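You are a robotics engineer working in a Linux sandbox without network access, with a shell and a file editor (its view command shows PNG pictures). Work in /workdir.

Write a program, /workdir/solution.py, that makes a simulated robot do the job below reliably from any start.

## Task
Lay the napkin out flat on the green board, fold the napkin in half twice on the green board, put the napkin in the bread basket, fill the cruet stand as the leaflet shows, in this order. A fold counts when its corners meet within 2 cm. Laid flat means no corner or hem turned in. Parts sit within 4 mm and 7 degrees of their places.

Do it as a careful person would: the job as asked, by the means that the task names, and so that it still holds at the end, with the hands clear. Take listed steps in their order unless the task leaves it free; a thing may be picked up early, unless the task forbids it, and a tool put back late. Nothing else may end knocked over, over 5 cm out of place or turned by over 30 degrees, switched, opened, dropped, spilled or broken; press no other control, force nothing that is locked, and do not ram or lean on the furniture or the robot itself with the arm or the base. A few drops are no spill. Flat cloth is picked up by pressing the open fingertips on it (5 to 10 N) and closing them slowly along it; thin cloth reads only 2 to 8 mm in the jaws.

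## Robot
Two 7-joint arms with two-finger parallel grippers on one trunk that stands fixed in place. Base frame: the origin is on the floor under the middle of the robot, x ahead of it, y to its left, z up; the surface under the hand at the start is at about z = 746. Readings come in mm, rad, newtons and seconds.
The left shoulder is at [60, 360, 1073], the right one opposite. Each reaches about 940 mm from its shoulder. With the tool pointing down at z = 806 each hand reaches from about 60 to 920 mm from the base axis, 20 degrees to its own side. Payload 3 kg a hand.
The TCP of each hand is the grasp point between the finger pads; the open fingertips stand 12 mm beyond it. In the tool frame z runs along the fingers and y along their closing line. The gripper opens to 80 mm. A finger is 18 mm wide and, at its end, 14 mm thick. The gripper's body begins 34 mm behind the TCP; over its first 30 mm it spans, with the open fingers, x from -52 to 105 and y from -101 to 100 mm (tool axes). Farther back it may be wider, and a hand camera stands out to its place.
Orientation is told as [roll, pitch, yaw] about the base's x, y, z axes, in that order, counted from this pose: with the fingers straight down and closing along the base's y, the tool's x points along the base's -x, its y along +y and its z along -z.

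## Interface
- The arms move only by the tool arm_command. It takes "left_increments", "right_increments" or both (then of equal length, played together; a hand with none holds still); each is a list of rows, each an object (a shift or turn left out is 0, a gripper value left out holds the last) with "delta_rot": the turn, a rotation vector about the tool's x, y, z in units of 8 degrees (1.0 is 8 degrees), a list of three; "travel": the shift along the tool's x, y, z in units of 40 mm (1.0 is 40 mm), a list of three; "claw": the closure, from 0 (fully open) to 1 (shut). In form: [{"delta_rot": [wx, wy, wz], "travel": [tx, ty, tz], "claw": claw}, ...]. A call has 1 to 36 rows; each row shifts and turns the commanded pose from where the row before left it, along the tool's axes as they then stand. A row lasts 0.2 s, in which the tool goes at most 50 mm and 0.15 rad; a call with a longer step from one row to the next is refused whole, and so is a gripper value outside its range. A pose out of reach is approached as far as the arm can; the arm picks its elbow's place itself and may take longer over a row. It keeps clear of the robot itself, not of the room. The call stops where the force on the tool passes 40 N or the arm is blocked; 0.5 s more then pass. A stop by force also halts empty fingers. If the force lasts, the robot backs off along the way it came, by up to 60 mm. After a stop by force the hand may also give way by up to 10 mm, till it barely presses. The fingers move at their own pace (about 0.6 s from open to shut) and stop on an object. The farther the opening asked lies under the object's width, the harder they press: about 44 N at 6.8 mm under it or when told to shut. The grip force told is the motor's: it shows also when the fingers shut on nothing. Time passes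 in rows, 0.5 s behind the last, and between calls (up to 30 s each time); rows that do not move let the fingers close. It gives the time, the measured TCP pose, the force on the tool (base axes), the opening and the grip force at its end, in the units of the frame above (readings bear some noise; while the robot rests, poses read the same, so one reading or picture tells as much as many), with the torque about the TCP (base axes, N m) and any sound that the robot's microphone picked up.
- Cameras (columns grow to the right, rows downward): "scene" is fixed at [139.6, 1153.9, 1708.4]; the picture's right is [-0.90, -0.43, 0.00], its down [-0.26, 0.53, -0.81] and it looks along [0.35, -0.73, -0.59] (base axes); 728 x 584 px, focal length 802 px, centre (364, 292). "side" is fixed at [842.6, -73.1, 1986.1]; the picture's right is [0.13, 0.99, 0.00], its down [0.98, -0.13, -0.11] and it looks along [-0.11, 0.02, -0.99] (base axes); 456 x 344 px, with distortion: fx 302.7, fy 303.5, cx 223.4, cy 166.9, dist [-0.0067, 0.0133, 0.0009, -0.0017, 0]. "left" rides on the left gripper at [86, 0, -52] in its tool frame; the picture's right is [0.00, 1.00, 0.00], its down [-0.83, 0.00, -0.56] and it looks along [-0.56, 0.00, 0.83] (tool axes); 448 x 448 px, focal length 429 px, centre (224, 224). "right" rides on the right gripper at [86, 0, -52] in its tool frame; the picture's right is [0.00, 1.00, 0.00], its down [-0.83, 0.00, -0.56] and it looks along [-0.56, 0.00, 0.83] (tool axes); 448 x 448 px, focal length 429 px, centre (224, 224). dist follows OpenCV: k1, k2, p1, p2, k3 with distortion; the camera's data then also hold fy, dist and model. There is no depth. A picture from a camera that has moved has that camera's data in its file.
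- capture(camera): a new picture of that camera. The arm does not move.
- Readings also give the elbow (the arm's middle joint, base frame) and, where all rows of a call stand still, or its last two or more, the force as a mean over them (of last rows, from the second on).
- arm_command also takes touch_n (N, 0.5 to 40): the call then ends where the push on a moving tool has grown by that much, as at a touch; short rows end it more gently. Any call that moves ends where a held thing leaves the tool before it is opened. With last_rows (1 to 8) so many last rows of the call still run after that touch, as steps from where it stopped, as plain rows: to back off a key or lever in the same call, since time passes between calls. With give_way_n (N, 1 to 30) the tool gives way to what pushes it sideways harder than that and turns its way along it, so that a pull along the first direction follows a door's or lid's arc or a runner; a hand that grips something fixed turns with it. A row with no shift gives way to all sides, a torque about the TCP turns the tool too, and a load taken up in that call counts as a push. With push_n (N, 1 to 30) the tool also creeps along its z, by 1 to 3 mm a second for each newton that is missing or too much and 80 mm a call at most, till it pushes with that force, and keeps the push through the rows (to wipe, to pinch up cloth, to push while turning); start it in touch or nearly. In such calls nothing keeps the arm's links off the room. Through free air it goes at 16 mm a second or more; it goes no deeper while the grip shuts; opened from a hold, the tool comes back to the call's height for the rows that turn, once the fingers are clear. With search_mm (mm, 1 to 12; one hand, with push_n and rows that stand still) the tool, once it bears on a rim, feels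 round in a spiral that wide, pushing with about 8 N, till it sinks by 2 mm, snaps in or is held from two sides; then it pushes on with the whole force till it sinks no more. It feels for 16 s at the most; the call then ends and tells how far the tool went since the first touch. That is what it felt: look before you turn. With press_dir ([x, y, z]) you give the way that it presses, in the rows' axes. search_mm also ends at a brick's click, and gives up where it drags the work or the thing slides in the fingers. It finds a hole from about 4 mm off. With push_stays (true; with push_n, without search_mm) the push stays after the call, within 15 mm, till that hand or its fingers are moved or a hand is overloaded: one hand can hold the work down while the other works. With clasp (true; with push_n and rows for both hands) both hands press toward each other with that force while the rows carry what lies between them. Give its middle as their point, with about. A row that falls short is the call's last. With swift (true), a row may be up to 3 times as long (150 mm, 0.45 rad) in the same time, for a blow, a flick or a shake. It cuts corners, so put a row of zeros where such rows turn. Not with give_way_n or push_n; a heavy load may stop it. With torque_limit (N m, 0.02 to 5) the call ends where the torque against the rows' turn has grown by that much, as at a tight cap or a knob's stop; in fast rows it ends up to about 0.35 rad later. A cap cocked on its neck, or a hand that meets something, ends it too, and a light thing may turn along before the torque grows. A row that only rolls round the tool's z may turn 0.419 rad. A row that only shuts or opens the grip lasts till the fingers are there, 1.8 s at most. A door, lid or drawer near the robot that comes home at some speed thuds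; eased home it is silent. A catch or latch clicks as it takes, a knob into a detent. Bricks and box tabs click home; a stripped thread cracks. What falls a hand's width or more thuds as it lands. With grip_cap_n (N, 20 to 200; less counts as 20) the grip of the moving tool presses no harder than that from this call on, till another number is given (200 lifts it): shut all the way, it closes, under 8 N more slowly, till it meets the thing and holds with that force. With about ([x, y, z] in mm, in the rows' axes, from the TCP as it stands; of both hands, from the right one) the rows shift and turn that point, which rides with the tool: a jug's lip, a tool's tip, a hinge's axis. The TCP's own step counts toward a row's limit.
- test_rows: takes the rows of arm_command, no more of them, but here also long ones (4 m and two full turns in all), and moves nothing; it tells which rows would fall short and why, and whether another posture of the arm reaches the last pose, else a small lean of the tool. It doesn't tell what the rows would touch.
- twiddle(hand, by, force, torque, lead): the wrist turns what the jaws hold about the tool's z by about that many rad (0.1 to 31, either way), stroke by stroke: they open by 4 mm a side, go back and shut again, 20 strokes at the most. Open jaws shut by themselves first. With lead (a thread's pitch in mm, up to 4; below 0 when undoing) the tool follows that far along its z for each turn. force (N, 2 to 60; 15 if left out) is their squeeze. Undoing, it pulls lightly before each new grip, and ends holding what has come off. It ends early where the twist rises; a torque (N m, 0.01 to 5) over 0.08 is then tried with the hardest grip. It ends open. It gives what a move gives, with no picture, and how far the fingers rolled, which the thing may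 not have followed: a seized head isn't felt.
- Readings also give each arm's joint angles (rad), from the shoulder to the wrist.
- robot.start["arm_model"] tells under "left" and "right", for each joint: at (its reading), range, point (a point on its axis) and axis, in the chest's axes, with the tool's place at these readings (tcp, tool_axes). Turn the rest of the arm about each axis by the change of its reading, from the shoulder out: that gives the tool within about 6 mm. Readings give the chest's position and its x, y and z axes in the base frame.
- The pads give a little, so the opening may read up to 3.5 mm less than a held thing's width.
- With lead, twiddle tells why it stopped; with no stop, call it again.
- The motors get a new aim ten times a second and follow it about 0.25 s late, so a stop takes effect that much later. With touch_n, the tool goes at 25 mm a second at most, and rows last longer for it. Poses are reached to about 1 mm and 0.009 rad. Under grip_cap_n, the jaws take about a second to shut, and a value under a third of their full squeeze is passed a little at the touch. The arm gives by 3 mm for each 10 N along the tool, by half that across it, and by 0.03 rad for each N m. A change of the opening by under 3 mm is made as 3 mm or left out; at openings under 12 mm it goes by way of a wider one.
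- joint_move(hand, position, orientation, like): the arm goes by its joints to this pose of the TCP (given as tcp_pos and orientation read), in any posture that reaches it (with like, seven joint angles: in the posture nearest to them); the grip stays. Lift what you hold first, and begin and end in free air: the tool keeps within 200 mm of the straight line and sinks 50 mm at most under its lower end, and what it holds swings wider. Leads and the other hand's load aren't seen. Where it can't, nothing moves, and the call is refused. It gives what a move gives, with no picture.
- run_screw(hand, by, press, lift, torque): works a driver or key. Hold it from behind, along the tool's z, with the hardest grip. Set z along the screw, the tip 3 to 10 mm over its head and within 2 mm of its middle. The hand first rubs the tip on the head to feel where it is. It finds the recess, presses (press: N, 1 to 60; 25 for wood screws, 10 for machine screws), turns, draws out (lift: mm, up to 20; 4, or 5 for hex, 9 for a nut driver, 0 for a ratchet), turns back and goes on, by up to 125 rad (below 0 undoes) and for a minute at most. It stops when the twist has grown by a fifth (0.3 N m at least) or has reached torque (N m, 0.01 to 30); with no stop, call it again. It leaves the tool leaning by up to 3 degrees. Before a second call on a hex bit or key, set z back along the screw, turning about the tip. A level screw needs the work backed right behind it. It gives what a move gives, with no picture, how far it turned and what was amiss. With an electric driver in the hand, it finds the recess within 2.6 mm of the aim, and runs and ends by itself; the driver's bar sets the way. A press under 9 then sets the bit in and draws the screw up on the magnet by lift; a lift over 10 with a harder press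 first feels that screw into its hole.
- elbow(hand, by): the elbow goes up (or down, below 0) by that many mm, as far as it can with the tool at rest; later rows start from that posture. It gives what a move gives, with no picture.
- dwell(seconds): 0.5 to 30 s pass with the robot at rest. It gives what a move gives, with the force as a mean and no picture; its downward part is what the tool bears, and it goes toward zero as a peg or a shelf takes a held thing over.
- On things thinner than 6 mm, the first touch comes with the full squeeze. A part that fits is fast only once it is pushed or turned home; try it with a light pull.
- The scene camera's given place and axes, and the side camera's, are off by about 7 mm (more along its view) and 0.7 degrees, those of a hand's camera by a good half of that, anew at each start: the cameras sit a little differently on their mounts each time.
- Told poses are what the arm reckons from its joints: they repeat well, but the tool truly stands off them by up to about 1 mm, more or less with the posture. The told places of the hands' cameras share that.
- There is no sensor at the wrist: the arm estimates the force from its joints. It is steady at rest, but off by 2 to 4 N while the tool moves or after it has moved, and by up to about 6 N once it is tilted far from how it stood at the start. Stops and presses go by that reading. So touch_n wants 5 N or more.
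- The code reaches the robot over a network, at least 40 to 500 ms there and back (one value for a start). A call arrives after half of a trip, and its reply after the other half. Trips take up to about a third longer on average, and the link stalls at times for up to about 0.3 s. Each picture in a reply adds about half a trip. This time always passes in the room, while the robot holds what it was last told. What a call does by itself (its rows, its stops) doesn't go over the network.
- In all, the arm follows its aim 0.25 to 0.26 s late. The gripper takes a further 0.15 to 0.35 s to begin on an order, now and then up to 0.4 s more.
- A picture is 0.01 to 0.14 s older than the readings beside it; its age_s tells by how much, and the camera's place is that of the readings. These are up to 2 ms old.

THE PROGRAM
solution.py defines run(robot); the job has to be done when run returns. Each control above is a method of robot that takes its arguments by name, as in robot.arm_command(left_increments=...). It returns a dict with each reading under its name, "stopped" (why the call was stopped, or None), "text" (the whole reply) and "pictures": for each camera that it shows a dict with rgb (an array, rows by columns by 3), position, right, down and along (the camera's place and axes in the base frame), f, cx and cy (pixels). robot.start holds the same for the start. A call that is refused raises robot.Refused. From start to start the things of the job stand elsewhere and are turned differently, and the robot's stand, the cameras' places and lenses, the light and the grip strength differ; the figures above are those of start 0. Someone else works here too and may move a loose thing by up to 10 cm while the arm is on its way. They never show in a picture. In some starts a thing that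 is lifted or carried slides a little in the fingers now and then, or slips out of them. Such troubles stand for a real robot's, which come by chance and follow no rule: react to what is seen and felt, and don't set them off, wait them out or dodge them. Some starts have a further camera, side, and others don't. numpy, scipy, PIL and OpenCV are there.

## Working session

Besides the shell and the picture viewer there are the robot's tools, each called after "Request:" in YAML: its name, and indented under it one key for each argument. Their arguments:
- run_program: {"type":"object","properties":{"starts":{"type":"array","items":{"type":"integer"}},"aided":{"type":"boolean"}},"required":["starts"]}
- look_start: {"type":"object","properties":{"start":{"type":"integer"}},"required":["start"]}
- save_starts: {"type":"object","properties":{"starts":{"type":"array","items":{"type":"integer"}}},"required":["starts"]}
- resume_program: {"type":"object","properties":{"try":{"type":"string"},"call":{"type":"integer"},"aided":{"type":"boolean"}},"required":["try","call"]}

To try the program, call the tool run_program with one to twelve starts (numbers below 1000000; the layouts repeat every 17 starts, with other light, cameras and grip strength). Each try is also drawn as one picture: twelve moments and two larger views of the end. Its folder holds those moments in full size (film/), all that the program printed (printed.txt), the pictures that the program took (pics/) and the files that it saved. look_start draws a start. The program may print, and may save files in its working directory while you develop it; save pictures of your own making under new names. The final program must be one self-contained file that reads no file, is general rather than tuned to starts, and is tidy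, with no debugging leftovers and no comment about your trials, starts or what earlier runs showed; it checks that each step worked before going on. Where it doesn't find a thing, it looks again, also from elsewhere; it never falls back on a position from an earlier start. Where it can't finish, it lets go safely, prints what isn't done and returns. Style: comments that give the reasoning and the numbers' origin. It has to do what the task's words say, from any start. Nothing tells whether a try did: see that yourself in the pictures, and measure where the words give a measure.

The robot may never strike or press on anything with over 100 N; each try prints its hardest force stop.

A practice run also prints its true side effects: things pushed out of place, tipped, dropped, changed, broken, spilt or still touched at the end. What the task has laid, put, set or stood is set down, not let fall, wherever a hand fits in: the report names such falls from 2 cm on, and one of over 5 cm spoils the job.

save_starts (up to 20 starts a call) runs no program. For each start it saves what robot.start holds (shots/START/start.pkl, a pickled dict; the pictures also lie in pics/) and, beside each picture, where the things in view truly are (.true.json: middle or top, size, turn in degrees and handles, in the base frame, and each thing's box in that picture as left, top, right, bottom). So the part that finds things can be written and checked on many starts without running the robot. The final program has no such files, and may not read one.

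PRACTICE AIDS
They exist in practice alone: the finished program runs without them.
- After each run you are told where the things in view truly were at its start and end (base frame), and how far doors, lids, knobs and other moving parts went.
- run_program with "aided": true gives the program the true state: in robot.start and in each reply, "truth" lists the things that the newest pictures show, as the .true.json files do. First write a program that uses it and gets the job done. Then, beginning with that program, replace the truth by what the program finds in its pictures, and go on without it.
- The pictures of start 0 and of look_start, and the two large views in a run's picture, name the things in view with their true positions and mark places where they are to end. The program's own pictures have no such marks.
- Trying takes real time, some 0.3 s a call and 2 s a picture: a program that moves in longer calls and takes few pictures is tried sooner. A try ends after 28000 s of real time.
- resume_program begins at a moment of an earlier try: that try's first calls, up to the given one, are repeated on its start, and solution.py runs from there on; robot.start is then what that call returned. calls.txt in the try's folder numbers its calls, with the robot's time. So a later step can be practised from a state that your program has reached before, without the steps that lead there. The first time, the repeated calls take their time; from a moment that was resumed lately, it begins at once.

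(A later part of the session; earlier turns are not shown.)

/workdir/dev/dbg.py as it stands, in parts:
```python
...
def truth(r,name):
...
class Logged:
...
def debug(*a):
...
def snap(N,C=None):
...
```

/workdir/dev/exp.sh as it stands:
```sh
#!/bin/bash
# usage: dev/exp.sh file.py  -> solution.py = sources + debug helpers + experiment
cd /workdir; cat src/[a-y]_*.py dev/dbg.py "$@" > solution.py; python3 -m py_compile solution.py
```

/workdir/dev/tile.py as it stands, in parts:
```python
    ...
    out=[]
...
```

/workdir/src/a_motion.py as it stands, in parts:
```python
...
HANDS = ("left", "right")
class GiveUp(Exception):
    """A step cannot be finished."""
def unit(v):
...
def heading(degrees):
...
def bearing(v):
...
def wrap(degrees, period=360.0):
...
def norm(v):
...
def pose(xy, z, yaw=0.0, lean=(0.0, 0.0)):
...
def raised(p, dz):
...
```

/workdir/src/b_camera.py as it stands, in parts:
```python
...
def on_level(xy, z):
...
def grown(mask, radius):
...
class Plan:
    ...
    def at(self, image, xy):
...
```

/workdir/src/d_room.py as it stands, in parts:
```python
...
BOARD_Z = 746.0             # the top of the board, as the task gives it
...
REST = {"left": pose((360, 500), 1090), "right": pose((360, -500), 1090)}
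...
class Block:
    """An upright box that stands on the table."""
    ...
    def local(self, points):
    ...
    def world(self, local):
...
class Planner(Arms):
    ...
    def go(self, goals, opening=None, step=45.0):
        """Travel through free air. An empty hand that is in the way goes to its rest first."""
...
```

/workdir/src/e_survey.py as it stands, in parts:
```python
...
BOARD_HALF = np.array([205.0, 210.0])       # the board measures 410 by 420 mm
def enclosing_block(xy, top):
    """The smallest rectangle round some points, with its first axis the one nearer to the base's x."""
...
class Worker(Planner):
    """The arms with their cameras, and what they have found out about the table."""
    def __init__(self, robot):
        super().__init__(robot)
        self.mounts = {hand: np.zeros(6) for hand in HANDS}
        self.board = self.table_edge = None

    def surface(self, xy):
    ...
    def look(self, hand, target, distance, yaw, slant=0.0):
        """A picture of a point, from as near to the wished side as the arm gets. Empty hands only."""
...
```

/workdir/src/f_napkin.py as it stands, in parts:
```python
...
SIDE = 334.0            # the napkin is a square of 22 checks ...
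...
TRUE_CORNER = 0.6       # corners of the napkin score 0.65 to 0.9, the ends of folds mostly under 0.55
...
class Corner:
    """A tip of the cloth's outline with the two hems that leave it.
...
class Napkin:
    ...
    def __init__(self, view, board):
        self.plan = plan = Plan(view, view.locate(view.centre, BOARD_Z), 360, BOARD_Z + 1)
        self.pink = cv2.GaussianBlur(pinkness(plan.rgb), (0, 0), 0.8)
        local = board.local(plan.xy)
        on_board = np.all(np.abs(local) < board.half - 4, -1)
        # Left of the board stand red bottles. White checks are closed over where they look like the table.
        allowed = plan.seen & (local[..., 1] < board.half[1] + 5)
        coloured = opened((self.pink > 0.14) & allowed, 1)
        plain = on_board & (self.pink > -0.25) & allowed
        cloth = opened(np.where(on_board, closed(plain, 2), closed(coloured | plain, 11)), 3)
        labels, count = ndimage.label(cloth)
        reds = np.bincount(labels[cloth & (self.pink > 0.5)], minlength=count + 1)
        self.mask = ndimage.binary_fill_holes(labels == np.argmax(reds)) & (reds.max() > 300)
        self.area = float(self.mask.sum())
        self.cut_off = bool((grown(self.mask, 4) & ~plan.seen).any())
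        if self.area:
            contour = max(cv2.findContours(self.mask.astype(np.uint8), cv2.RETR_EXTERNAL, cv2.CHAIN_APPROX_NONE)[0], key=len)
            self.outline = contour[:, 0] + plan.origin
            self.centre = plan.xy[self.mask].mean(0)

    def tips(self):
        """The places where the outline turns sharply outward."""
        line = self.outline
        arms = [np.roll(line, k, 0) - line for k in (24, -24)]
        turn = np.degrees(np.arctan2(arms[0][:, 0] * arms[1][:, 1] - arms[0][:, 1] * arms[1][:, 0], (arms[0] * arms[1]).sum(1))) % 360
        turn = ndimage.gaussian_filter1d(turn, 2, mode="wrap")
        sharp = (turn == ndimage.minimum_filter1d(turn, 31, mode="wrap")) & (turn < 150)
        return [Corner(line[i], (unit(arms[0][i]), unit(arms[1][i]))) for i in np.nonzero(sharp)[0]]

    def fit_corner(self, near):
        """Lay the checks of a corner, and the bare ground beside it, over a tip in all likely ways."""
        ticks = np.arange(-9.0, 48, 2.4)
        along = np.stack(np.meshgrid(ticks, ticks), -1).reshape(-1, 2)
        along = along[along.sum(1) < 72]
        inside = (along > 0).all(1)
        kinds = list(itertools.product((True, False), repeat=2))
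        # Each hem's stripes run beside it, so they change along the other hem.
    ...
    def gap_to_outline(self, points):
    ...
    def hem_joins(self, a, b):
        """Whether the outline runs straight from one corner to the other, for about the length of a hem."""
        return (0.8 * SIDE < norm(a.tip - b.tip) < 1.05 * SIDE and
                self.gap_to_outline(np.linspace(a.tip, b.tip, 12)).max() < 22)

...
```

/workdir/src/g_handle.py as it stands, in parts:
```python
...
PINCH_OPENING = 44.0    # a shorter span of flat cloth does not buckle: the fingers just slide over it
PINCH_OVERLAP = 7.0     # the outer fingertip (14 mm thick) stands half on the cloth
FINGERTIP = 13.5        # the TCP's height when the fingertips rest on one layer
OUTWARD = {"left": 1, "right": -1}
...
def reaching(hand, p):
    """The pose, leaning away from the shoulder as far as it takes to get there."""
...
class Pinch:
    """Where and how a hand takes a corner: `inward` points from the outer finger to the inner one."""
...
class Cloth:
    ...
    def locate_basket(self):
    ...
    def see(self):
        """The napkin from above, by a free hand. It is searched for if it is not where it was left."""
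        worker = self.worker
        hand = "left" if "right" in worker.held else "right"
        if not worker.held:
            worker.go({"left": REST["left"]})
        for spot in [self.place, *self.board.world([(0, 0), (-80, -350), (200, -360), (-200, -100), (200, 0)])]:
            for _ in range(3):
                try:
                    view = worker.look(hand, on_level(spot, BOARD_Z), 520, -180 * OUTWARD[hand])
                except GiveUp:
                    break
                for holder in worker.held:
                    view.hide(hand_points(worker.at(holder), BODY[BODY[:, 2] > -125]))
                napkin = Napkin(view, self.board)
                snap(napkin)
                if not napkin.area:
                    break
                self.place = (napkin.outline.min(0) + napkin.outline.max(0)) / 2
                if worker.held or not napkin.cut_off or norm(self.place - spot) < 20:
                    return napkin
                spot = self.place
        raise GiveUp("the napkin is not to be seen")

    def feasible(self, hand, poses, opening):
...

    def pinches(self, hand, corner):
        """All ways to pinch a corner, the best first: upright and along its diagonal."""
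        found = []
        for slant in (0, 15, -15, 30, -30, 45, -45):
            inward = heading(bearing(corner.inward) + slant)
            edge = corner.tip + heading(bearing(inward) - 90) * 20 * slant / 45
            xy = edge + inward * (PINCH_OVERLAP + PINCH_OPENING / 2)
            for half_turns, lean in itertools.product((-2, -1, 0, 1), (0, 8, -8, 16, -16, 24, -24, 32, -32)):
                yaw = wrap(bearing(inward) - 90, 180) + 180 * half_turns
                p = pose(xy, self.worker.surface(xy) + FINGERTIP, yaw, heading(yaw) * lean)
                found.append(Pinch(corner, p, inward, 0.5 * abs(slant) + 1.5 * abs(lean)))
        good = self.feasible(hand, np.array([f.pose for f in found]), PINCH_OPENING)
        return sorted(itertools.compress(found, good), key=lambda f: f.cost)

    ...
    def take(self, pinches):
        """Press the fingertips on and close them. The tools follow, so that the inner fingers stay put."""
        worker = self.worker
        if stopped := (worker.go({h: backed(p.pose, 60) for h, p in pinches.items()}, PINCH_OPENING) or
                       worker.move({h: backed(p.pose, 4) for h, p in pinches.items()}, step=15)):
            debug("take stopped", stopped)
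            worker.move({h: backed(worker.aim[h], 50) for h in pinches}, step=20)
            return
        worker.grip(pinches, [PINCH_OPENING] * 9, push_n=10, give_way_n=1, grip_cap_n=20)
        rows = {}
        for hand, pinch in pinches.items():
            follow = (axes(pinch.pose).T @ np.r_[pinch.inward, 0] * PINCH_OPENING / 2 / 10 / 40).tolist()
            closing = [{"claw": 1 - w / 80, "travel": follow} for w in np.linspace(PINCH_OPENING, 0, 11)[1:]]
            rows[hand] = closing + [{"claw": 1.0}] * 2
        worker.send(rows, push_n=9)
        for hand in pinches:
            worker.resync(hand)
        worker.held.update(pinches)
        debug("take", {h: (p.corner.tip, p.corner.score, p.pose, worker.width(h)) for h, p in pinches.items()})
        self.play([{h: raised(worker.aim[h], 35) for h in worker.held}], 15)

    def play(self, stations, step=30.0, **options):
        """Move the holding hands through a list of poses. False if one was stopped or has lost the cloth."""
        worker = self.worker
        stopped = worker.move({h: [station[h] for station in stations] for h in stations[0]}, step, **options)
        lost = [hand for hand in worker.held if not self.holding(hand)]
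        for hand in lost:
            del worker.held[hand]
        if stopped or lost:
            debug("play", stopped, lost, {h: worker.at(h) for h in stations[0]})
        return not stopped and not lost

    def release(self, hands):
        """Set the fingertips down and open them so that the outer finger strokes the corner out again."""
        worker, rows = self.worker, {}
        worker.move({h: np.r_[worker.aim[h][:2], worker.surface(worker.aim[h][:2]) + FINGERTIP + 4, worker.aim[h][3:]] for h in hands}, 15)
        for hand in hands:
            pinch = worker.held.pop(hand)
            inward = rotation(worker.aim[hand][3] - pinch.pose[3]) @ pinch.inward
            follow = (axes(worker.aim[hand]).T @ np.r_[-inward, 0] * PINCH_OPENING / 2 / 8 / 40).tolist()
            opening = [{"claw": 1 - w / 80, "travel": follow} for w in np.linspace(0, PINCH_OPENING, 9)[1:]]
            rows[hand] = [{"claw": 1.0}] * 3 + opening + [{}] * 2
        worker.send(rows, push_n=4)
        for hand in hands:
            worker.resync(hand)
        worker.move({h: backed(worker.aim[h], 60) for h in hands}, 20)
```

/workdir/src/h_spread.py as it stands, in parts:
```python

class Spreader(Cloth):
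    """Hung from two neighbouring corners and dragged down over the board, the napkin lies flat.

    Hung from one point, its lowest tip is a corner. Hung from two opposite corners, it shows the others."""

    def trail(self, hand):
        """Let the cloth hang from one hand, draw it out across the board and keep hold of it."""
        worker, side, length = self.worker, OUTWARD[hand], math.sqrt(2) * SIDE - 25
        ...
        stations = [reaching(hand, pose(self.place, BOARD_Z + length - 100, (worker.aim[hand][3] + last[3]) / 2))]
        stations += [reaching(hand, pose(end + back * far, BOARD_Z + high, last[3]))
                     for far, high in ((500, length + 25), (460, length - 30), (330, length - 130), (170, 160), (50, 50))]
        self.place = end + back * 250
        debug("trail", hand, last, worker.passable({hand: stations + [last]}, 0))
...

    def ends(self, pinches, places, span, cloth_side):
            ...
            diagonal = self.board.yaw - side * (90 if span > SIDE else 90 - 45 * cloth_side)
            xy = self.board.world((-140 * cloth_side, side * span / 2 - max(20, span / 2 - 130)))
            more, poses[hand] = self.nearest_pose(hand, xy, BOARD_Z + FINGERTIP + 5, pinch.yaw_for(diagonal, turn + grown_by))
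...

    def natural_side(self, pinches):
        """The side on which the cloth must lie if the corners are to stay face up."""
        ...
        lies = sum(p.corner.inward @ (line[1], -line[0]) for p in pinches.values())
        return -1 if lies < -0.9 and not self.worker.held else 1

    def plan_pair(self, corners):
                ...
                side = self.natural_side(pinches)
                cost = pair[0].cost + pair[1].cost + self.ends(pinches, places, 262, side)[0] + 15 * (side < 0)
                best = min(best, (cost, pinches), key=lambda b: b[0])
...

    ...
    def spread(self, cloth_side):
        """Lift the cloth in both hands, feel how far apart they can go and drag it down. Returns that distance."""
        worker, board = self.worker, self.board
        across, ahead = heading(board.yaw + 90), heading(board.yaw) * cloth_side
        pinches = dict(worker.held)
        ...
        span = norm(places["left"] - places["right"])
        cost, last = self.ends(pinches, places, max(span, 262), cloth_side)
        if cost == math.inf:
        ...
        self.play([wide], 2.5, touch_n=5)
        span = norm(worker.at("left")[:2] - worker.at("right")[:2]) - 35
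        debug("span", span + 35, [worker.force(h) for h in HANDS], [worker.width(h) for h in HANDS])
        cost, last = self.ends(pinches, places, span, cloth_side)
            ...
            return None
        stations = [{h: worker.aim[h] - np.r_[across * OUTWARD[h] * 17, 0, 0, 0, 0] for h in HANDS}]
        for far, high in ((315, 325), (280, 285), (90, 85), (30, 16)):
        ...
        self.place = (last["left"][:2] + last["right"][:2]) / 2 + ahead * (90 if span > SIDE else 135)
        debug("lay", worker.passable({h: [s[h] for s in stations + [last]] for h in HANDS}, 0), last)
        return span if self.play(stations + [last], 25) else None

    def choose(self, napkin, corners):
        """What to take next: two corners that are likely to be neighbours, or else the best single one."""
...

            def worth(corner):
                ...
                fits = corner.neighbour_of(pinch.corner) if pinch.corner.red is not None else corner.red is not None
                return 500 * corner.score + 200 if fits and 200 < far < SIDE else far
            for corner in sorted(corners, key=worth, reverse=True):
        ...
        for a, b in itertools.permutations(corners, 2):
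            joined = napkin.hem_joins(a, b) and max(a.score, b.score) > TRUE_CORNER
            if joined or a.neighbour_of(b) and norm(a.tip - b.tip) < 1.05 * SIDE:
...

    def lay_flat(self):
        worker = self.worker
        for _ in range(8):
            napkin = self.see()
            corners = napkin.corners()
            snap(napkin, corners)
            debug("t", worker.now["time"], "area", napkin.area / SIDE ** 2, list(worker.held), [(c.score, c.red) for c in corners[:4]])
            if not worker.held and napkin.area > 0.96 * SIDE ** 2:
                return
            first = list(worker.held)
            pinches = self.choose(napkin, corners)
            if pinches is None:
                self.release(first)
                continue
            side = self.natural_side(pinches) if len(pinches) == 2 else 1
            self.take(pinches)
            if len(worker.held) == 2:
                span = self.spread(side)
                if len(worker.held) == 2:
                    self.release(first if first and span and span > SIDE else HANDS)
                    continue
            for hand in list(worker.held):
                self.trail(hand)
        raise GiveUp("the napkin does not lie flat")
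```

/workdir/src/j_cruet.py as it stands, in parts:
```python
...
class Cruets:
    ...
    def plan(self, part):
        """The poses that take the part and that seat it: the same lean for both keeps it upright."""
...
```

```bash
cd /workdir && python3 dev/tile.py view/a.png 6 330 runs/065_start0/n*.png runs/065_start8/n*.png; cut -c1-230 runs/065_start0/debug.txt; echo; cut -c1-230 runs/065_start8/debug.txt
```

```text
basket [862 -353] 0.97 [122 122]
  snap 1 open [[638 -295 740] [674 -344 762] [602 -392 778] [512 -215 741]] 805
t 11.9 area 0.27 [] [[0.84 1] [0.74 1] [0.65 1] [0.62 0]]
take {right:[[516 -216] 0.84 [527 -242 754 22.9 0.00 0.00] 2.20]}
trail right [545 -350 776 180 0.00 0.00] True
  snap 2 open [[376 -109 748] [550 15.0 748] [584 -89 762] [551 -355 754]] 792
t 47 area 0.45 [right] [[0.85 2] [0.82 1] [0.54 None] [0.48 None]]
take {left:[[381 -112] 0.85 [409 -122 754 -110 -0.00 -0.00] 0.00]}
play None [left] {right:[546 -350 812 180 0.17 0.00] left:[428 -129 790 -110 2.34 0.07]}
trail right [545 -350 776 180 0.00 0.00] True
  snap 3 open [[510 -232 741] [533 30 749] [613 -103 747] [550 -357 753]] 786
t 82 area 0.37 [right] [[0.85 1] [0.54 None] [0.48 None] [0.41 None]]
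take {left:[[537 24.3] 0.85 [529 -3.6 760 -196 -0.00 0.00] 2.20]}
swing True {right:[505 -159 764 135 0.00 0.00] left:[505 170 764 -135 7.8 7.8]}
play stopped in row 16 (left hand): the force on the tool changed by as much as was asked; the commanded pose now lies on the row's line, as far along as the tool got [] {left:[646 208 1076 -135 -0.45 0.12] right:[646 -188 1075 13
span 397 [[-0.60 -1.50 0.10] [-0.10 1.50 -0.70]] [2.20 2.20]
lay True {right:[505 -192 764 180 0.00 0.00] left:[505 170 764 -180 0.00 22.0]}
  snap 4 open [[577 -70 747] [502 185 747] [738 -13.0 747] [493 -217 741]] 771
t 117 area 0.44 [left] [[0.93 0] [0.77 0] [0.56 None] [0.35 None]]
take {right:[[739 -15.3] 0.93 [710 -14.8 760 89 0.00 0.00] 0.70]}
play stopped in row 3 (right hand): the held thing left the tool; the commanded pose is now the measured one [right] {left:[506 169 799 -180 -0.04 22.0] right:[687 -13.3 788 89 0.17 -0.00]}
trail left [545 160 776 -180 15.6 15.6] False
play the left hand fell short by 194 mm [] {left:[576 -182 1152 -180 0.00 0.00]}
  snap 5 open [[522 -116 747] [573 -135 772] [628 -191 745] [615 -175 749]] 785
t 162 area 0.16 [] [[0.63 1] [0.58 None] [0.50 None] [0.46 None]]
take {right:[[645 -185] 0.63 [625 -163 760 42 0.00 0.00] 3.1]}
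trail right [545 -350 776 0.00 0.00 0.00] True
  snap 6 open [[615 7.0 752] [506 -160 747] [536 -351 765] [578 -197 741]] 784
t 194 area 0.24 [right] [[0.77 2] [0.58 None] [0.58 None] [0.58 None]]
take {left:[[618 1.77] 0.77 [611 -26.4 760 -194 -0.00 0.00] 1.80]}
swing True {right:[505 -139 764 -45 0.00 0.00] left:[505 170 764 -135 7.8 7.8]}
play stopped in row 19 (right hand): the force on the tool changed by as much as was asked; the commanded pose now lies on the row's line, as far along as the tool got [] {left:[644 205 1076 -135 0.24 -0.00] right:[645 -184 1076 -
span 390 [[0.00 -2.50 1.00] [0.10 2.10 -0.30]] [1.80 3.5]
lay True {right:[505 -185 764 0.00 0.00 0.00] left:[505 170 764 -180 0.00 22.0]}
  snap 7 open [[483 189 748] [574 -12.0 747] [501 -205 750] [671 -10.0 748]] 775
t 234 area 0.28 [left] [[0.84 1] [0.63 0] [0.62 1] [0.55 None]]
take {right:[[674 -13.4] 0.84 [645 -13.7 760 91 -0.00 0.00] 2.20]}
swing False {left:[505 151 764 -135 0.00 0.00] right:[505 -111 764 -45 0.00 0.00]}
play stopped in row 7 (left hand): the force on the tool changed by as much as was asked; the commanded pose now lies on the row's line, as far along as the tool got [] {left:[646 129 1077 -135 -0.08 0.08] right:[645 -108 1076 -45
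span 237 [[0.30 -3.8 -1.10] [-1.10 2.50 0.40]] [1.80 2.20]
lay True {left:[505 121 764 -135 0.00 0.00] right:[505 -81 764 -45 0.00 0.00]}
  snap 8 open [[497 138 747] [654 86 747] [695 -43 747] [472 -104 747]] 791
t 279 area 0.42 [] [[0.62 0] [0.58 None] [0.55 None] [0.50 None]]
take {right:[[705 102] 0.62 [689 78 760 148 -0.00 0.00] 2.20]}
trail right [545 -350 776 -0.00 0.00 0.00] True
GIVEUP the napkin does not lie flat

basket [928 -402] -3.6 [123 122]
  snap 1 open [[656 -415 741] [699 -469 749] [631 -557 741] [491 -367 743]] 804
t 12.3 area 0.30 [] [[0.69 0] [0.68 1] [0.54 None] [0.48 None]]
take {right:[[627 -548] 0.69 [608 -526 754 41 0.00 0.00] 2.20]}
trail right [595 -450 776 0.00 0.00 0.00] True
  snap 2 open [[637 -102 749] [580 -270 746] [611 -444 742] [524 -233 751]] 792
t 46 area 0.25 [right] [[0.85 1] [0.57 None] [0.50 None] [0.49 None]]
take {left:[[528 -237] 0.85 [557 -232 760 -79 0.00 -0.00] 2.10]}
swing True {right:[555 -211 764 -45 0.00 0.00] left:[555 51 764 -135 0.00 0.00]}
play stopped in row 11 (right hand): the force on the tool changed by as much as was asked; the commanded pose now lies on the row's line, as far along as the tool got [] {left:[695 39 1076 -135 -0.08 -0.08] right:[698 -222 1076 -
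span 261 [[0.50 -0.60 -0.30] [-0.60 2.10 0.20]] [1.90 1.80]
lay True {right:[555 -193 764 -45 0.00 0.00] left:[555 33 764 -135 0.00 0.00]}
  snap 3 open [[794 82 751] [816 -231 748] [543 -230 747] [548 69 747]] 777
  snap 4 open [[794 82 751] [816 -231 748] [543 -230 747] [548 69 747]] 777
t 91 area 0.84 [] [[0.68 1] [0.58 None] [0.53 None] [0.53 None]]
take {right:[[812 -222] 0.68 [788 -205 760 54 0.00 0.00] 1.90]}
trail right [595 -450 776 0.00 0.00 0.00] True
  snap 5 open [[664 -291 741] [591 -469 741] [506 -322 741] [669 -89 752]] 793
t 121 area 0.34 [right] [[0.67 0] [0.54 None] [0.52 None] [0.43 None]]
take {left:[[674 -90] 0.52 [657 -114 760 -217 -0.00 0.00] 2.20]}
swing True {right:[555 -254 764 -45 0.00 0.00] left:[555 70 764 -135 7.8 7.8]}
play stopped in row 16 (left hand): the force on the tool changed by as much as was asked; the commanded pose now lies on the row's line, as far along as the tool got [] {left:[694 100 1077 -135 -0.00 -0.16] right:[695 -282 1077 -
span 383 [[0.00 -3.5 2.20] [0.00 5.6 -1.30]] [2.20 1.90]
lay True {right:[555 -278 764 0.00 0.00 0.00] left:[555 70 764 -180 0.00 22.0]}
  snap 6 open [[740 -86 747] [536 -288 741] [719 -125 750] [556 91 749]] 769
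t 157 area 0.37 [left] [[0.79 1] [0.58 None] [0.44 None] [0.43 None]]
take {right:[[528 -273] 0.43 [548 -252 760 -45 0.00 -0.00] 2.10]}
swing True {left:[555 70 764 -135 7.8 7.8] right:[555 -239 764 -45 0.00 0.00]}
play stopped in row 11 (left hand): the force on the tool changed by as much as was asked; the commanded pose now lies on the row's line, as far along as the tool got [] {left:[696 85 1077 -135 -0.08 -0.24] right:[695 -267 1076 -4
span 352 [[-0.40 -1.70 -0.40] [0.20 4.4 0.30]] [2.20 2.10]
lay True {left:[555 70 764 -135 7.8 7.8] right:[555 -247 764 -45 0.00 0.00]}
  snap 7 open [[768 -87 747] [527 -304 741] [727 -134 747] [525 75 748]] 769
  snap 8 open [[768 -87 747] [527 -304 741] [727 -134 747] [525 75 748]] 769
t 204 area 0.50 [] [[0.85 2] [0.51 None] [0.50 None] [0.47 None]]
take {left:[[765 -79] 0.85 [736 -79 760 -89 0.36 -16.0] 0.00] right:[[529 -292] 0.47 [536 -264 760 -14.2 0.00 -0.00] 2.50]}
play None [left] {left:[713 -81 790 -89 -0.92 -16.0] right:[540 -243 792 -12.9 -0.92 2.15]}
trail right [595 -450 776 0.00 0.00 0.00] True
  snap 9 open [[681 -275 746] [598 -478 741] [523 -256 748] [627 -82 754]] 789
t 240 area 0.28 [right] [[0.73 0] [0.57 None] [0.55 None] [0.50 None]]
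take {left:[[632 -82] 0.55 [632 -111 760 -182 -0.00 0.00] 2.20]}
swing True {right:[555 -249 764 -45 0.00 0.00] left:[555 70 764 -135 7.8 7.8]}
play stopped in row 11 (right hand): the force on the tool changed by as much as was asked; the commanded pose now lies on the row's line, as far along as the tool got [] {left:[696 88 1076 -135 0.08 0.08] right:[696 -270 1076 -45
span 358 [[-1.90 -1.70 0.20] [-0.20 4.2 -1.30]] [2.20 1.90]
lay True {right:[555 -253 764 -45 0.00 0.00] left:[555 70 764 -135 7.8 7.8]}
  snap 10 open [[755 -50 747] [527 -271 748] [655 -84 759] [499 79 752]] 779
  snap 11 open [[755 -50 747] [527 -271 748] [655 -84 759] [499 79 752]] 779
t 284 area 0.45 [] [[0.76 2] [0.49 None] [0.46 None] [0.46 None]]
take {left:[[750 -43] 0.76 [721 -48 760 -80 0.00 -0.00] 1.60] right:[[579 -265] 0.41 [565 -240 760 28.9 0.00 0.00] 2.10]}
swing True {left:[835 51 764 -45 22.0 0.00] right:[835 -211 764 45 0.00 0.00]}
play stopped in row 9 (left hand): the force on the tool changed by as much as was asked; the commanded pose now lies on the row's line, as far along as the tool got [] {left:[693 36 1077 -45 0.16 -0.16] right:[694 -214 1077 45 0.
span 250 [[1.10 0.40 -0.30] [0.50 4.4 -0.60]] [1.60 2.10]
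lay True {left:[835 27.7 764 -45 22.0 0.00] right:[835 -188 764 45 11.0 0.00]}
GIVEUP the napkin does not lie flat
```

View /workdir/view/a.png

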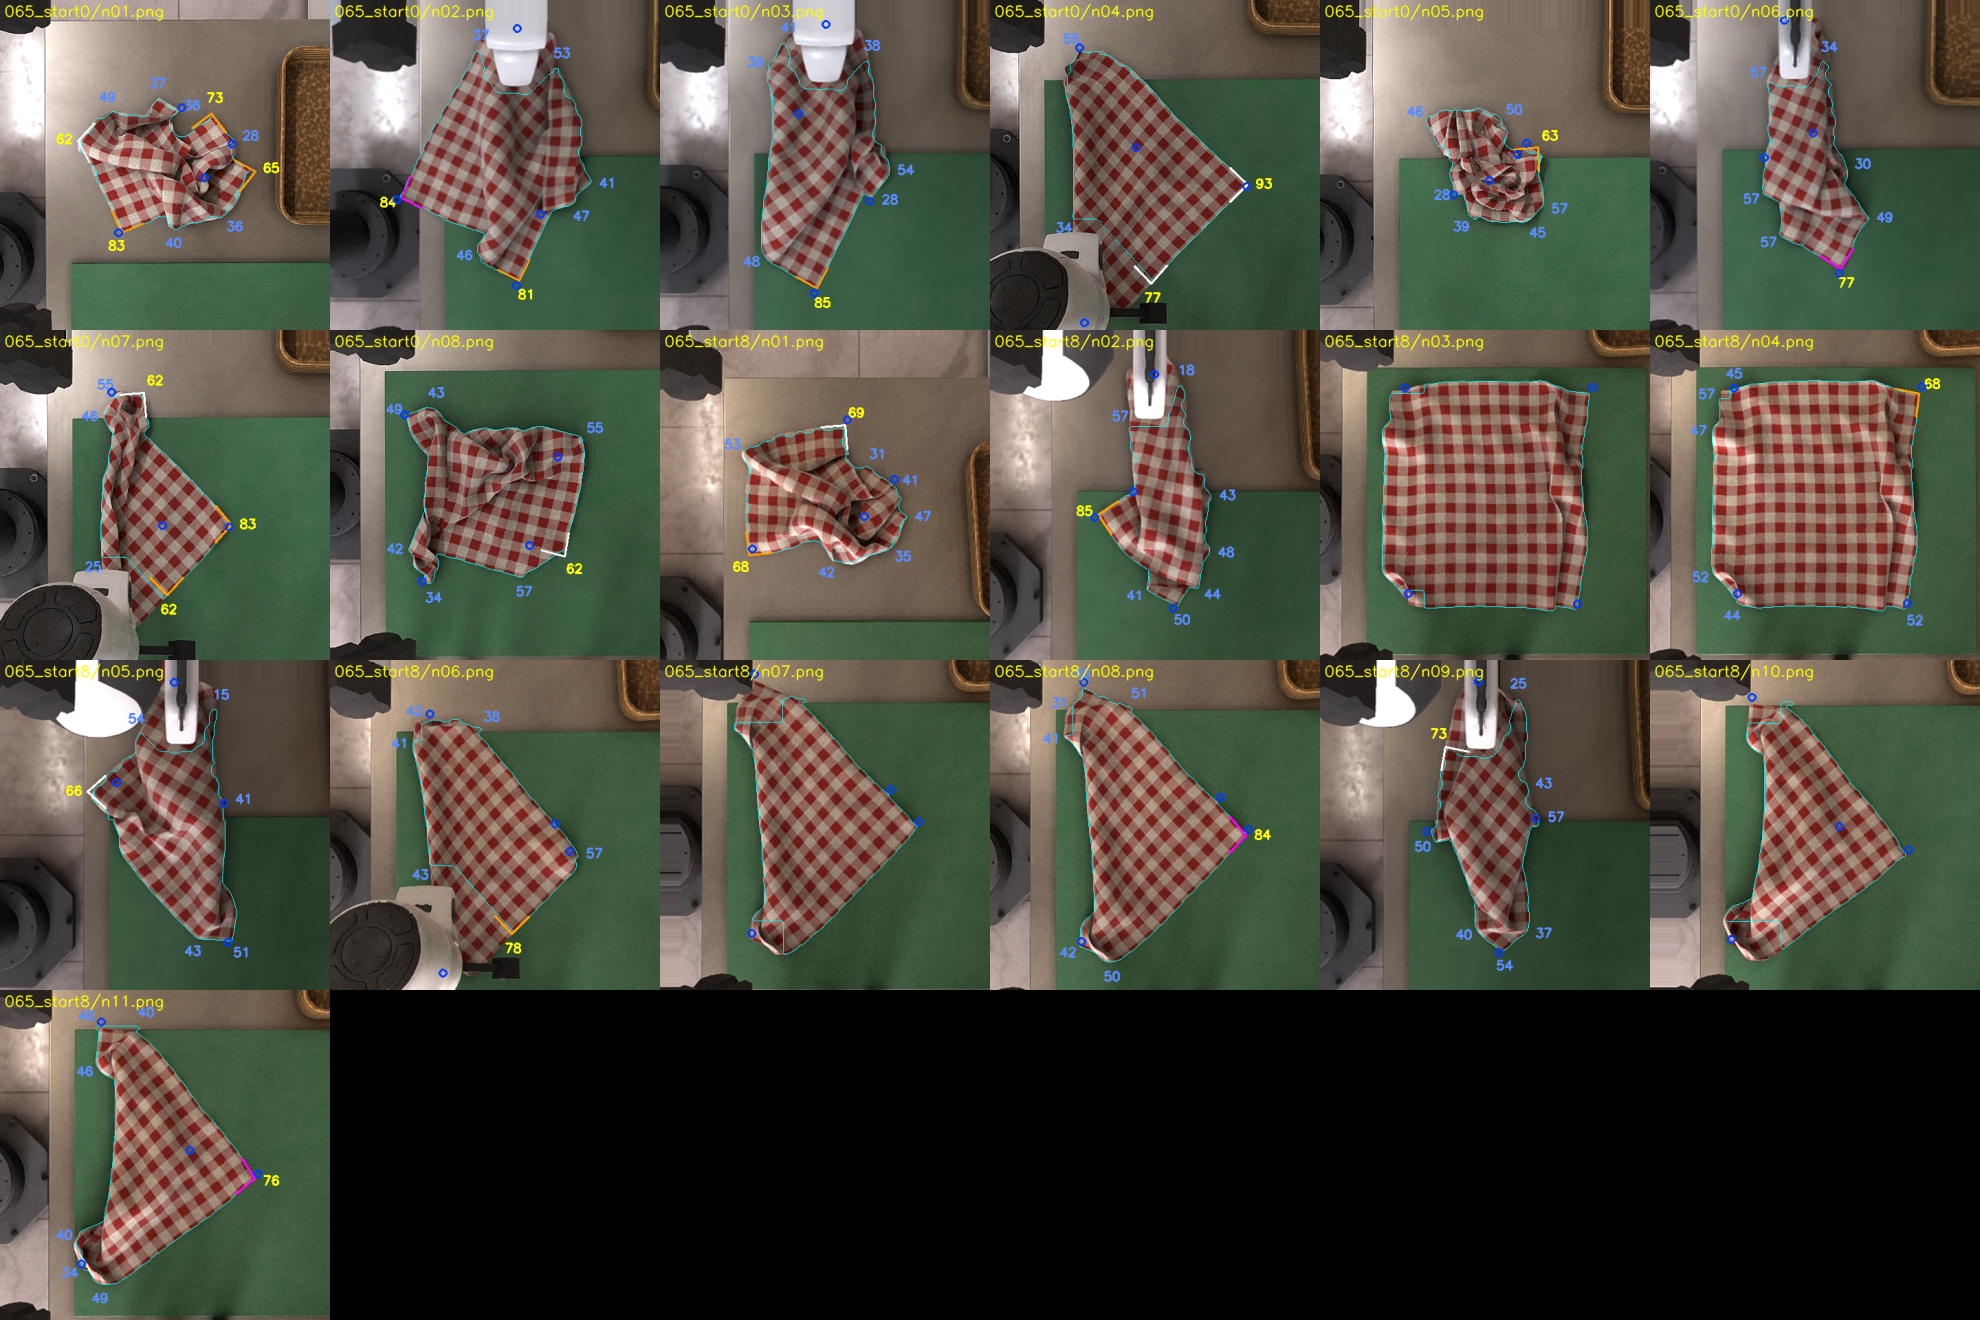

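```bash
cd /workdir && python3 - <<'E'
p='src/f_napkin.py'; s=open(p).read()
s=s.replace("""        self.cut_off = bool((grown(self.mask, 4) & ~plan.seen).any())
""","""        self.in_view = ndimage.distance_transform_edt(plan.seen)
        self.cut_off = bool((self.in_view[self.mask] < 4).any())
""")
s=s.replace("""            self.centre = plan.xy[self.mask].mean(0)
""","""            self.box = enclosing_block(self.outline, BOARD_Z)
""")
s=s.replace("""& (turn < 150)
        return [Corner(line[i], (unit(arms[0][i]), unit(arms[1][i]))) for i in np.nonzero(sharp)[0]]
""","""& (turn < 150)
        sharp &= self.plan.at(self.in_view, line) > 16
        return [Corner(line[i], (unit(arms[0][i]), unit(arms[1][i]))) for i in np.nonzero(sharp)[0]]

    def box_tips(self):
        \"\"\"For a napkin that lies almost open: where its diagonals leave it, in order round it.\"\"\"
        ends = self.box.corners()
        tips = [self.outline[np.argmin(np.linalg.norm(self.outline - end, axis=1))] for end in ends]
        return [Corner(tips[i], (unit(ends[i - 1] - ends[i]), unit(ends[i - 3] - ends[i]))) for i in range(4)]
""")
s=s.replace("""        found = []
        for corner in sorted(map(self.fit_corner, self.tips()), key=lambda c: -c.score):""","""        found = []
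        tips = self.box_tips() if self.area > 0.75 * SIDE ** 2 and not self.cut_off else self.tips()
        for corner in sorted(map(self.fit_corner, tips), key=lambda c: -c.score):""")
s=s.replace("""        return (0.8 * SIDE < norm(a.tip - b.tip) < 1.05 * SIDE and
                self.gap_to_outline(np.linspace(a.tip, b.tip, 12)).max() < 22)""","""        return (0.75 * SIDE < norm(a.tip - b.tip) < 1.05 * SIDE and
                self.gap_to_outline(np.linspace(a.tip, b.tip, 12)).max() < 28)""")
open(p,'w').write(s)

p='src/g_handle.py'; s=open(p).read()
s=s.replace("PINCH_OVERLAP = 7.0     # the outer fingertip (14 mm thick) stands half on the cloth","PINCH_OVERLAP = 15.0    # the outer fingertip (14 mm thick) stands wholly on the cloth")
s=s.replace("on_level(spot, BOARD_Z), 520, -180 * OUTWARD[hand])","on_level(spot - (45, 0), BOARD_Z), 540, -180 * OUTWARD[hand])")
s=s.replace("""                found.append(Pinch(corner, p, inward, 0.5 * abs(slant) + 1.5 * abs(lean)))
        good = self.feasible(hand, np.array([f.pose for f in found]), PINCH_OPENING)
""","""                found.append(Pinch(corner, p, inward, 0.5 * abs(slant) + 1.5 * abs(lean) + self.uneven(xy, inward)))
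        good = self.feasible(hand, np.array([f.pose for f in found]), PINCH_OPENING) & [f.cost < math.inf for f in found]
""")
s=s.replace("""    def pinches(self, hand, corner):""","""    def uneven(self, xy, inward):
        \"\"\"The cost of a place where the two fingertips do not stand on one level.\"\"\"
        tips = [xy + inward * (PINCH_OPENING / 2 + reach) for reach in (0, 12)] + [xy - inward * (PINCH_OPENING / 2 + 12)]
        if min(self.board.local(tip)[0] for tip in tips) < self.worker.table_edge + 3:
            return math.inf
        return 80 * (len({self.worker.surface(tip) for tip in tips}) > 1)

    def pinches(self, hand, corner):""")
s=s.replace("self.play([{h: raised(worker.aim[h], 35) for h in worker.held}], 15)","self.play([{h: raised(worker.aim[h], 25) for h in pinches}], 12)")
open(p,'w').write(s)

p='src/h_spread.py'; s=open(p).read()
s=s.replace("""        stations += [reaching(hand, pose(end + back * far, BOARD_Z + high, last[3]))
                     for far, high in ((500, length + 25), (460, length - 30), (330, length - 130), (170, 160), (50, 50))]
""","""        room = next((part for part in (1, 0.85, 0.7, 0.55) if
                     norm(reaching(hand, pose(end + back * 520 * part, BOARD_Z + length + 25, last[3]))[4:]) < 45), 0.4)
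        stations += [reaching(hand, pose(end + back * far * room, BOARD_Z + high, last[3]))
                     for far, high in ((520, length + 25), (470, length - 25), (320, length - 120), (160, 160), (50, 50))]
""")
s=s.replace("xy = self.board.world((-140 * cloth_side,","xy = self.board.world(((-150 if span > SIDE else -190) if cloth_side > 0 else 130,")
s=s.replace("return -1 if lies < -0.9 and not self.worker.held else 1","return 1 if lies > 0.9 and not self.worker.held else -1")
s=s.replace("self.ends(pinches, places, 262, side)[0] + 15 * (side < 0)","self.ends(pinches, places, GRIP_SPAN, side)[0] + 15 * (side > 0)")
s=s.replace("cost, last = self.ends(pinches, places, max(span, 262), cloth_side)","cost, last = self.ends(pinches, places, max(span, GRIP_SPAN), 1 if span > SIDE else cloth_side)")
s=s.replace("across, ahead = heading(board.yaw + 90), heading(board.yaw) * cloth_side","across, ahead = heading(board.yaw + 90), heading(board.yaw)")
s=s.replace("""[:2]) - 35
        debug("span", span + 35,""","""[:2]) - 10
        cloth_side = 1 if span > SIDE else cloth_side
        debug("span", span + 10,""")
a=s.index("        stations = [{h: worker.aim[h] - np.r_[across"); b=s.index('        debug("lay"')
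s=s[:a]+"""        stations = [{h: worker.aim[h] - np.r_[across * OUTWARD[h] * 5, 0, 0, 0, 0] for h in HANDS}]
        over_board = ((185, 325), (160, 275), (70, 215), (-80, 70))
        over_edge = ((-235, 325), (-280, 250), (-280, 45), (-200, 25), (100, 14))
        for u, high in over_board if cloth_side > 0 else over_edge:
            stations.append({h: reaching(h, np.r_[p[:2] + ahead * (u - board.local(p)[0]), p[2] + high, p[3], p[4:] * (high < 20)])
                             for h, p in last.items()})
        self.place = (last["left"][:2] + last["right"][:2]) / 2 + ahead * cloth_side * (90 if span > SIDE else 125)
"""+s[b:]
s=s.replace("def choose(self, napkin, corners):","def choose(self, napkin, corners, trailed):")
s=s.replace("return 500 * corner.score + 200 if fits and 200 < far < SIDE else far","return 500 * corner.score + 200 if (fits or not trailed) and 200 < far < SIDE else far")
s=s.replace("joined = napkin.hem_joins(a, b) and max(a.score, b.score) > TRUE_CORNER","joined = napkin.hem_joins(a, b) and (max(a.score, b.score) > TRUE_CORNER or napkin.area > 0.75 * SIDE ** 2)")
s=s.replace("""

class Spreader""","""

GRIP_SPAN = SIDE - math.sqrt(2) * (PINCH_OPENING + PINCH_OVERLAP)   # between hands that hold the ends of a hem


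class Spreader""",1)
a=s.index("    def lay_flat")
s=s[:a]+'''    def lay_flat(self):
        worker, trailed = self.worker, False
        for _ in range(8):
            napkin = self.see()
            corners = napkin.corners()
            snap(napkin, corners)
            debug("t", worker.now["time"], "area", napkin.area / SIDE ** 2, list(worker.held), [(c.score, c.red) for c in corners[:4]])
            if not worker.held and napkin.area > 0.88 * SIDE ** 2:
                return napkin
            first = list(worker.held)
            pinches = self.choose(napkin, corners, trailed)
            if pinches is None:
                self.release(first)
                continue
            side = self.natural_side(pinches) if len(pinches) == 2 else -1
            self.take(pinches)
            if len(worker.held) == 2:
                span, trailed = self.spread(side), False
                if len(worker.held) == 2:
                    self.release(first if first and span and span > SIDE else HANDS)
                    continue
            elif first or len(pinches) == 2:
                continue
            for hand in list(worker.held):
                self.trail(hand)
                trailed = True
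        raise GiveUp("the napkin does not lie flat")
'''
open(p,'w').write(s)
p='src/e_survey.py'; s=open(p).read()
s=s.replace("self.board = self.table_edge = None","self.board = None\n        self.table_edge = -BOARD_HALF[0] - 40      # along the board's first axis")
open(p,'w').write(s)
p='src/g_handle.py'; s=open(p).read()
s=s.replace("""        worker, rows = self.worker, {}
""","""        worker, rows = self.worker, {}
        if not hands:
            return
""")
s=s.replace("""debug("play", stopped, lost,""","""debug("play", str(stopped)[:60], lost,""")
open(p,'w').write(s)
E
cat > dev/m1.py <<'E'
def start(robot):
    robot=Logged(robot,0); ROBOT.append(robot); A=Worker(robot); r=robot.capture(camera='scene')
    t=truth(r,'green board') or truth(robot.start,'green board'); A.board=Block((t.get('top') or t['centre'])[:2],0,(205,210),746)
    return robot,A
def closeups(A,N,tag,which=None):
    for i,c in enumerate(N.box_tips()):
        if which is None and N.fit_corner(c).score>.8: continue
        with contextlib.suppress(GiveUp):
            v=A.look('right',on_level(c.tip+c.inward*15,750),230,wrap(bearing(c.inward)+90-45,180)+45,45)
            cv2.imwrite('c_%s%d.png'%(tag,i),v.rgb[100:330,110:340,::-1])
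def run(robot):
    robot,A=start(robot)
    A.obstacles=[Block((700,0),0,(450,900),900)]; A.go({'left':REST['left']})
    C=Spreader(A); C.locate_basket()
    try: N=C.lay_flat(); closeups(A,N,'a')
    except GiveUp as e: debug('GIVEUP',e)
E
dev/exp.sh dev/m1.py
```

```text
(no output)
```

Request:
run_program:
  starts: [0,8,10,13]
  aided: true

```text
start 0: the program ran to its end; ended at 147 s after 51 calls; force stops 0; side effects: none; picture: runs/066_start0/film.png
truly, at the start (base frame, mm): napkin middle [586.0, -309.0, 758.0], its own corners [[638.0, -295.0, 740.0], [674.0, -344.0, 762.0], [602.0, -392.0, 778.0], [512.0, -215.0, 741.0]], 29% lying open; green board top [645.0, 40.0, 746.0], turned 90.0 degrees; bread basket top [860.0, -352.0, 745.0], turned -89.0 degrees; cruet stand middle [739.0, 482.0, 796.0], turned -112.0 degrees; oil cruet middle [476.0, 279.0, 810.0], turned -132.0 degrees; chilli oil bottle middle [731.0, 284.0, 789.0], turned -150.0 degrees; vinegar cruet middle [606.0, 373.0, 810.0], turned -104.0 degrees; salt shaker middle [603.0, 552.0, 773.0], turned 129.0 degrees; toothpick holder middle [612.0, 479.0, 771.0], turned -154.0 degrees; pepper shaker middle [548.0, 302.0, 773.0], turned 99.0 degrees; cruet stand leaflet middle [965.0, 375.0, 873.0], turned -84.0 degrees
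truly, at the end (base frame, mm): napkin middle [656.0, -5.0, 747.0], its own corners [[470.0, 129.0, 754.0], [792.0, 179.0, 747.0], [840.0, -138.0, 747.0], [519.0, -195.0, 743.0]], 98% lying open; green board top [645.0, 40.0, 746.0], turned 90.0 degrees; bread basket top [860.0, -352.0, 745.0], turned -89.0 degrees; cruet stand middle [739.0, 482.0, 796.0], turned -112.0 degrees; oil cruet middle [476.0, 279.0, 810.0], turned -132.0 degrees; chilli oil bottle middle [731.0, 284.0, 789.0], turned -150.0 degrees; vinegar cruet middle [606.0, 373.0, 810.0], turned -104.0 degrees; salt shaker middle [603.0, 552.0, 773.0], turned 129.0 degrees; toothpick holder middle [612.0, 479.0, 771.0], turned -154.0 degrees; pepper shaker middle [548.0, 302.0, 773.0], turned 99.0 degrees; bread basket middle [860.0, -352.0, 760.0], turned -89.0 degrees

start 8: the program ran to its end; ended at 229 s after 81 calls; force stops 0; side effects: napkin is still touched; picture: runs/066_start8/film.png
truly, at the start (base frame, mm): napkin middle [607.0, -441.0, 756.0], its own corners [[656.0, -415.0, 741.0], [699.0, -469.0, 749.0], [631.0, -557.0, 741.0], [491.0, -367.0, 743.0]], 32% lying open; green board top [695.0, -60.0, 746.0], turned 90.0 degrees; bread basket top [930.0, -409.0, 745.0], turned -93.0 degrees; cruet stand middle [802.0, 292.0, 796.0], turned -20.0 degrees; oil cruet middle [637.0, 192.0, 810.0], turned 117.0 degrees; chilli oil bottle middle [563.0, 221.0, 789.0], turned 71.0 degrees; vinegar cruet middle [582.0, 325.0, 810.0], turned -96.0 degrees; salt shaker middle [634.0, 258.0, 773.0], turned -62.0 degrees; toothpick holder middle [822.0, 442.0, 771.0], turned -64.0 degrees; pepper shaker middle [703.0, 167.0, 773.0], turned -72.0 degrees; cruet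 stand leaflet middle [1032.0, 272.0, 873.0], turned -94.0 degrees
truly, at the end (base frame, mm): napkin middle [601.0, -367.0, 756.0], its own corners [[711.0, -270.0, 746.0], [595.0, -478.0, 744.0], [541.0, -326.0, 741.0], [632.0, -462.0, 750.0]], 36% lying open; green board top [695.0, -60.0, 746.0], turned 90.0 degrees; bread basket top [930.0, -409.0, 745.0], turned -93.0 degrees; cruet stand middle [802.0, 292.0, 796.0], turned -20.0 degrees; oil cruet middle [637.0, 192.0, 810.0], turned 117.0 degrees; chilli oil bottle middle [563.0, 221.0, 789.0], turned 71.0 degrees; vinegar cruet middle [582.0, 325.0, 810.0], turned -96.0 degrees; salt shaker middle [634.0, 258.0, 773.0], turned -62.0 degrees; toothpick holder middle [822.0, 442.0, 771.0], turned -64.0 degrees; pepper shaker middle [703.0, 167.0, 773.0], turned -72.0 degrees; bread basket middle [930.0, -409.0, 760.0], turned -93.0 degrees

start 10: the program ran to its end; ended at 75 s after 44 calls; force stops 0; side effects: none; picture: runs/066_start10/film.png
truly, at the start (base frame, mm): napkin middle [404.0, -351.0, 756.0], its own corners [[445.0, -323.0, 741.0], [507.0, -377.0, 742.0], [435.0, -461.0, 741.0], [297.0, -278.0, 741.0]], 28% lying open; green board top [495.0, -10.0, 746.0], turned 90.0 degrees; bread basket top [742.0, -357.0, 745.0], turned -70.0 degrees; cruet stand middle [601.0, 306.0, 796.0], turned 109.0 degrees; oil cruet middle [494.0, 487.0, 810.0], turned 157.0 degrees; chilli oil bottle middle [312.0, 235.0, 789.0], turned -155.0 degrees; vinegar cruet middle [318.0, 295.0, 810.0], turned -21.0 degrees; salt shaker middle [368.0, 222.0, 773.0], turned 136.0 degrees; toothpick holder middle [398.0, 298.0, 771.0], turned -5.0 degrees; pepper shaker middle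 [375.0, 361.0, 773.0], turned -111.0 degrees; cruet stand leaflet middle [807.0, 253.0, 873.0], turned -88.0 degrees; bread basket middle [742.0, -357.0, 760.0], turned -70.0 degrees
truly, at the end (base frame, mm): napkin middle [404.0, -351.0, 756.0], its own corners [[445.0, -323.0, 741.0], [507.0, -377.0, 742.0], [435.0, -461.0, 741.0], [297.0, -278.0, 741.0]], 28% lying open; green board top [495.0, -10.0, 746.0], turned 90.0 degrees; bread basket top [742.0, -357.0, 745.0], turned -70.0 degrees; cruet stand middle [601.0, 306.0, 796.0], turned 109.0 degrees; oil cruet middle [494.0, 487.0, 810.0], turned 157.0 degrees; chilli oil bottle middle [312.0, 235.0, 789.0], turned -155.0 degrees; vinegar cruet middle [318.0, 295.0, 810.0], turned -21.0 degrees; salt shaker middle [368.0, 222.0, 773.0], turned 136.0 degrees; toothpick holder middle [398.0, 298.0, 771.0], turned -5.0 degrees; pepper shaker middle [375.0, 361.0, 773.0], turned -111.0 degrees

start 13: the program ran to its end; ended at 201 s after 72 calls; force stops 0; side effects: none; picture: runs/066_start13/film.png
truly, at the start (base frame, mm): napkin middle [546.0, -238.0, 755.0], its own corners [[583.0, -183.0, 741.0], [628.0, -329.0, 741.0], [531.0, -365.0, 741.0], [430.0, -168.0, 741.0]], 36% lying open; green board top [595.0, 90.0, 746.0], turned 90.0 degrees; bread basket top [823.0, -303.0, 745.0], turned -77.0 degrees; cruet stand middle [701.0, 412.0, 796.0], turned -15.0 degrees; oil cruet middle [441.0, 413.0, 810.0], turned -151.0 degrees; chilli oil bottle middle [775.0, 554.0, 789.0], turned -111.0 degrees; vinegar cruet middle [550.0, 389.0, 810.0], turned -152.0 degrees; salt shaker middle [478.0, 319.0, 773.0], turned 144.0 degrees; toothpick holder middle [390.0,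 322.0, 771.0], turned -107.0 degrees; pepper shaker middle [565.0, 469.0, 773.0], turned 9.0 degrees; bread basket middle [823.0, -303.0, 760.0], turned -77.0 degrees; cruet stand leaflet middle [935.0, 445.0, 873.0], turned -90.0 degrees
truly, at the end (base frame, mm): napkin middle [539.0, 67.0, 748.0], its own corners [[701.0, -99.0, 749.0], [374.0, -87.0, 743.0], [411.0, 225.0, 747.0], [702.0, 233.0, 747.0]], 95% lying open; green board top [595.0, 90.0, 746.0], turned 90.0 degrees; bread basket top [823.0, -303.0, 745.0], turned -77.0 degrees; cruet stand middle [701.0, 412.0, 796.0], turned -15.0 degrees; oil cruet middle [441.0, 413.0, 810.0], turned -151.0 degrees; chilli oil bottle middle [775.0, 554.0, 789.0], turned -111.0 degrees; vinegar cruet middle [550.0, 389.0, 810.0], turned -152.0 degrees; salt shaker middle [478.0, 319.0, 773.0], turned 144.0 degrees; toothpick holder middle [390.0, 322.0, 771.0], turned -107.0 degrees; pepper shaker middle [565.0, 469.0, 773.0], turned 9.0 degrees; bread basket middle [823.0, -303.0, 760.0], turned -77.0 degrees
```

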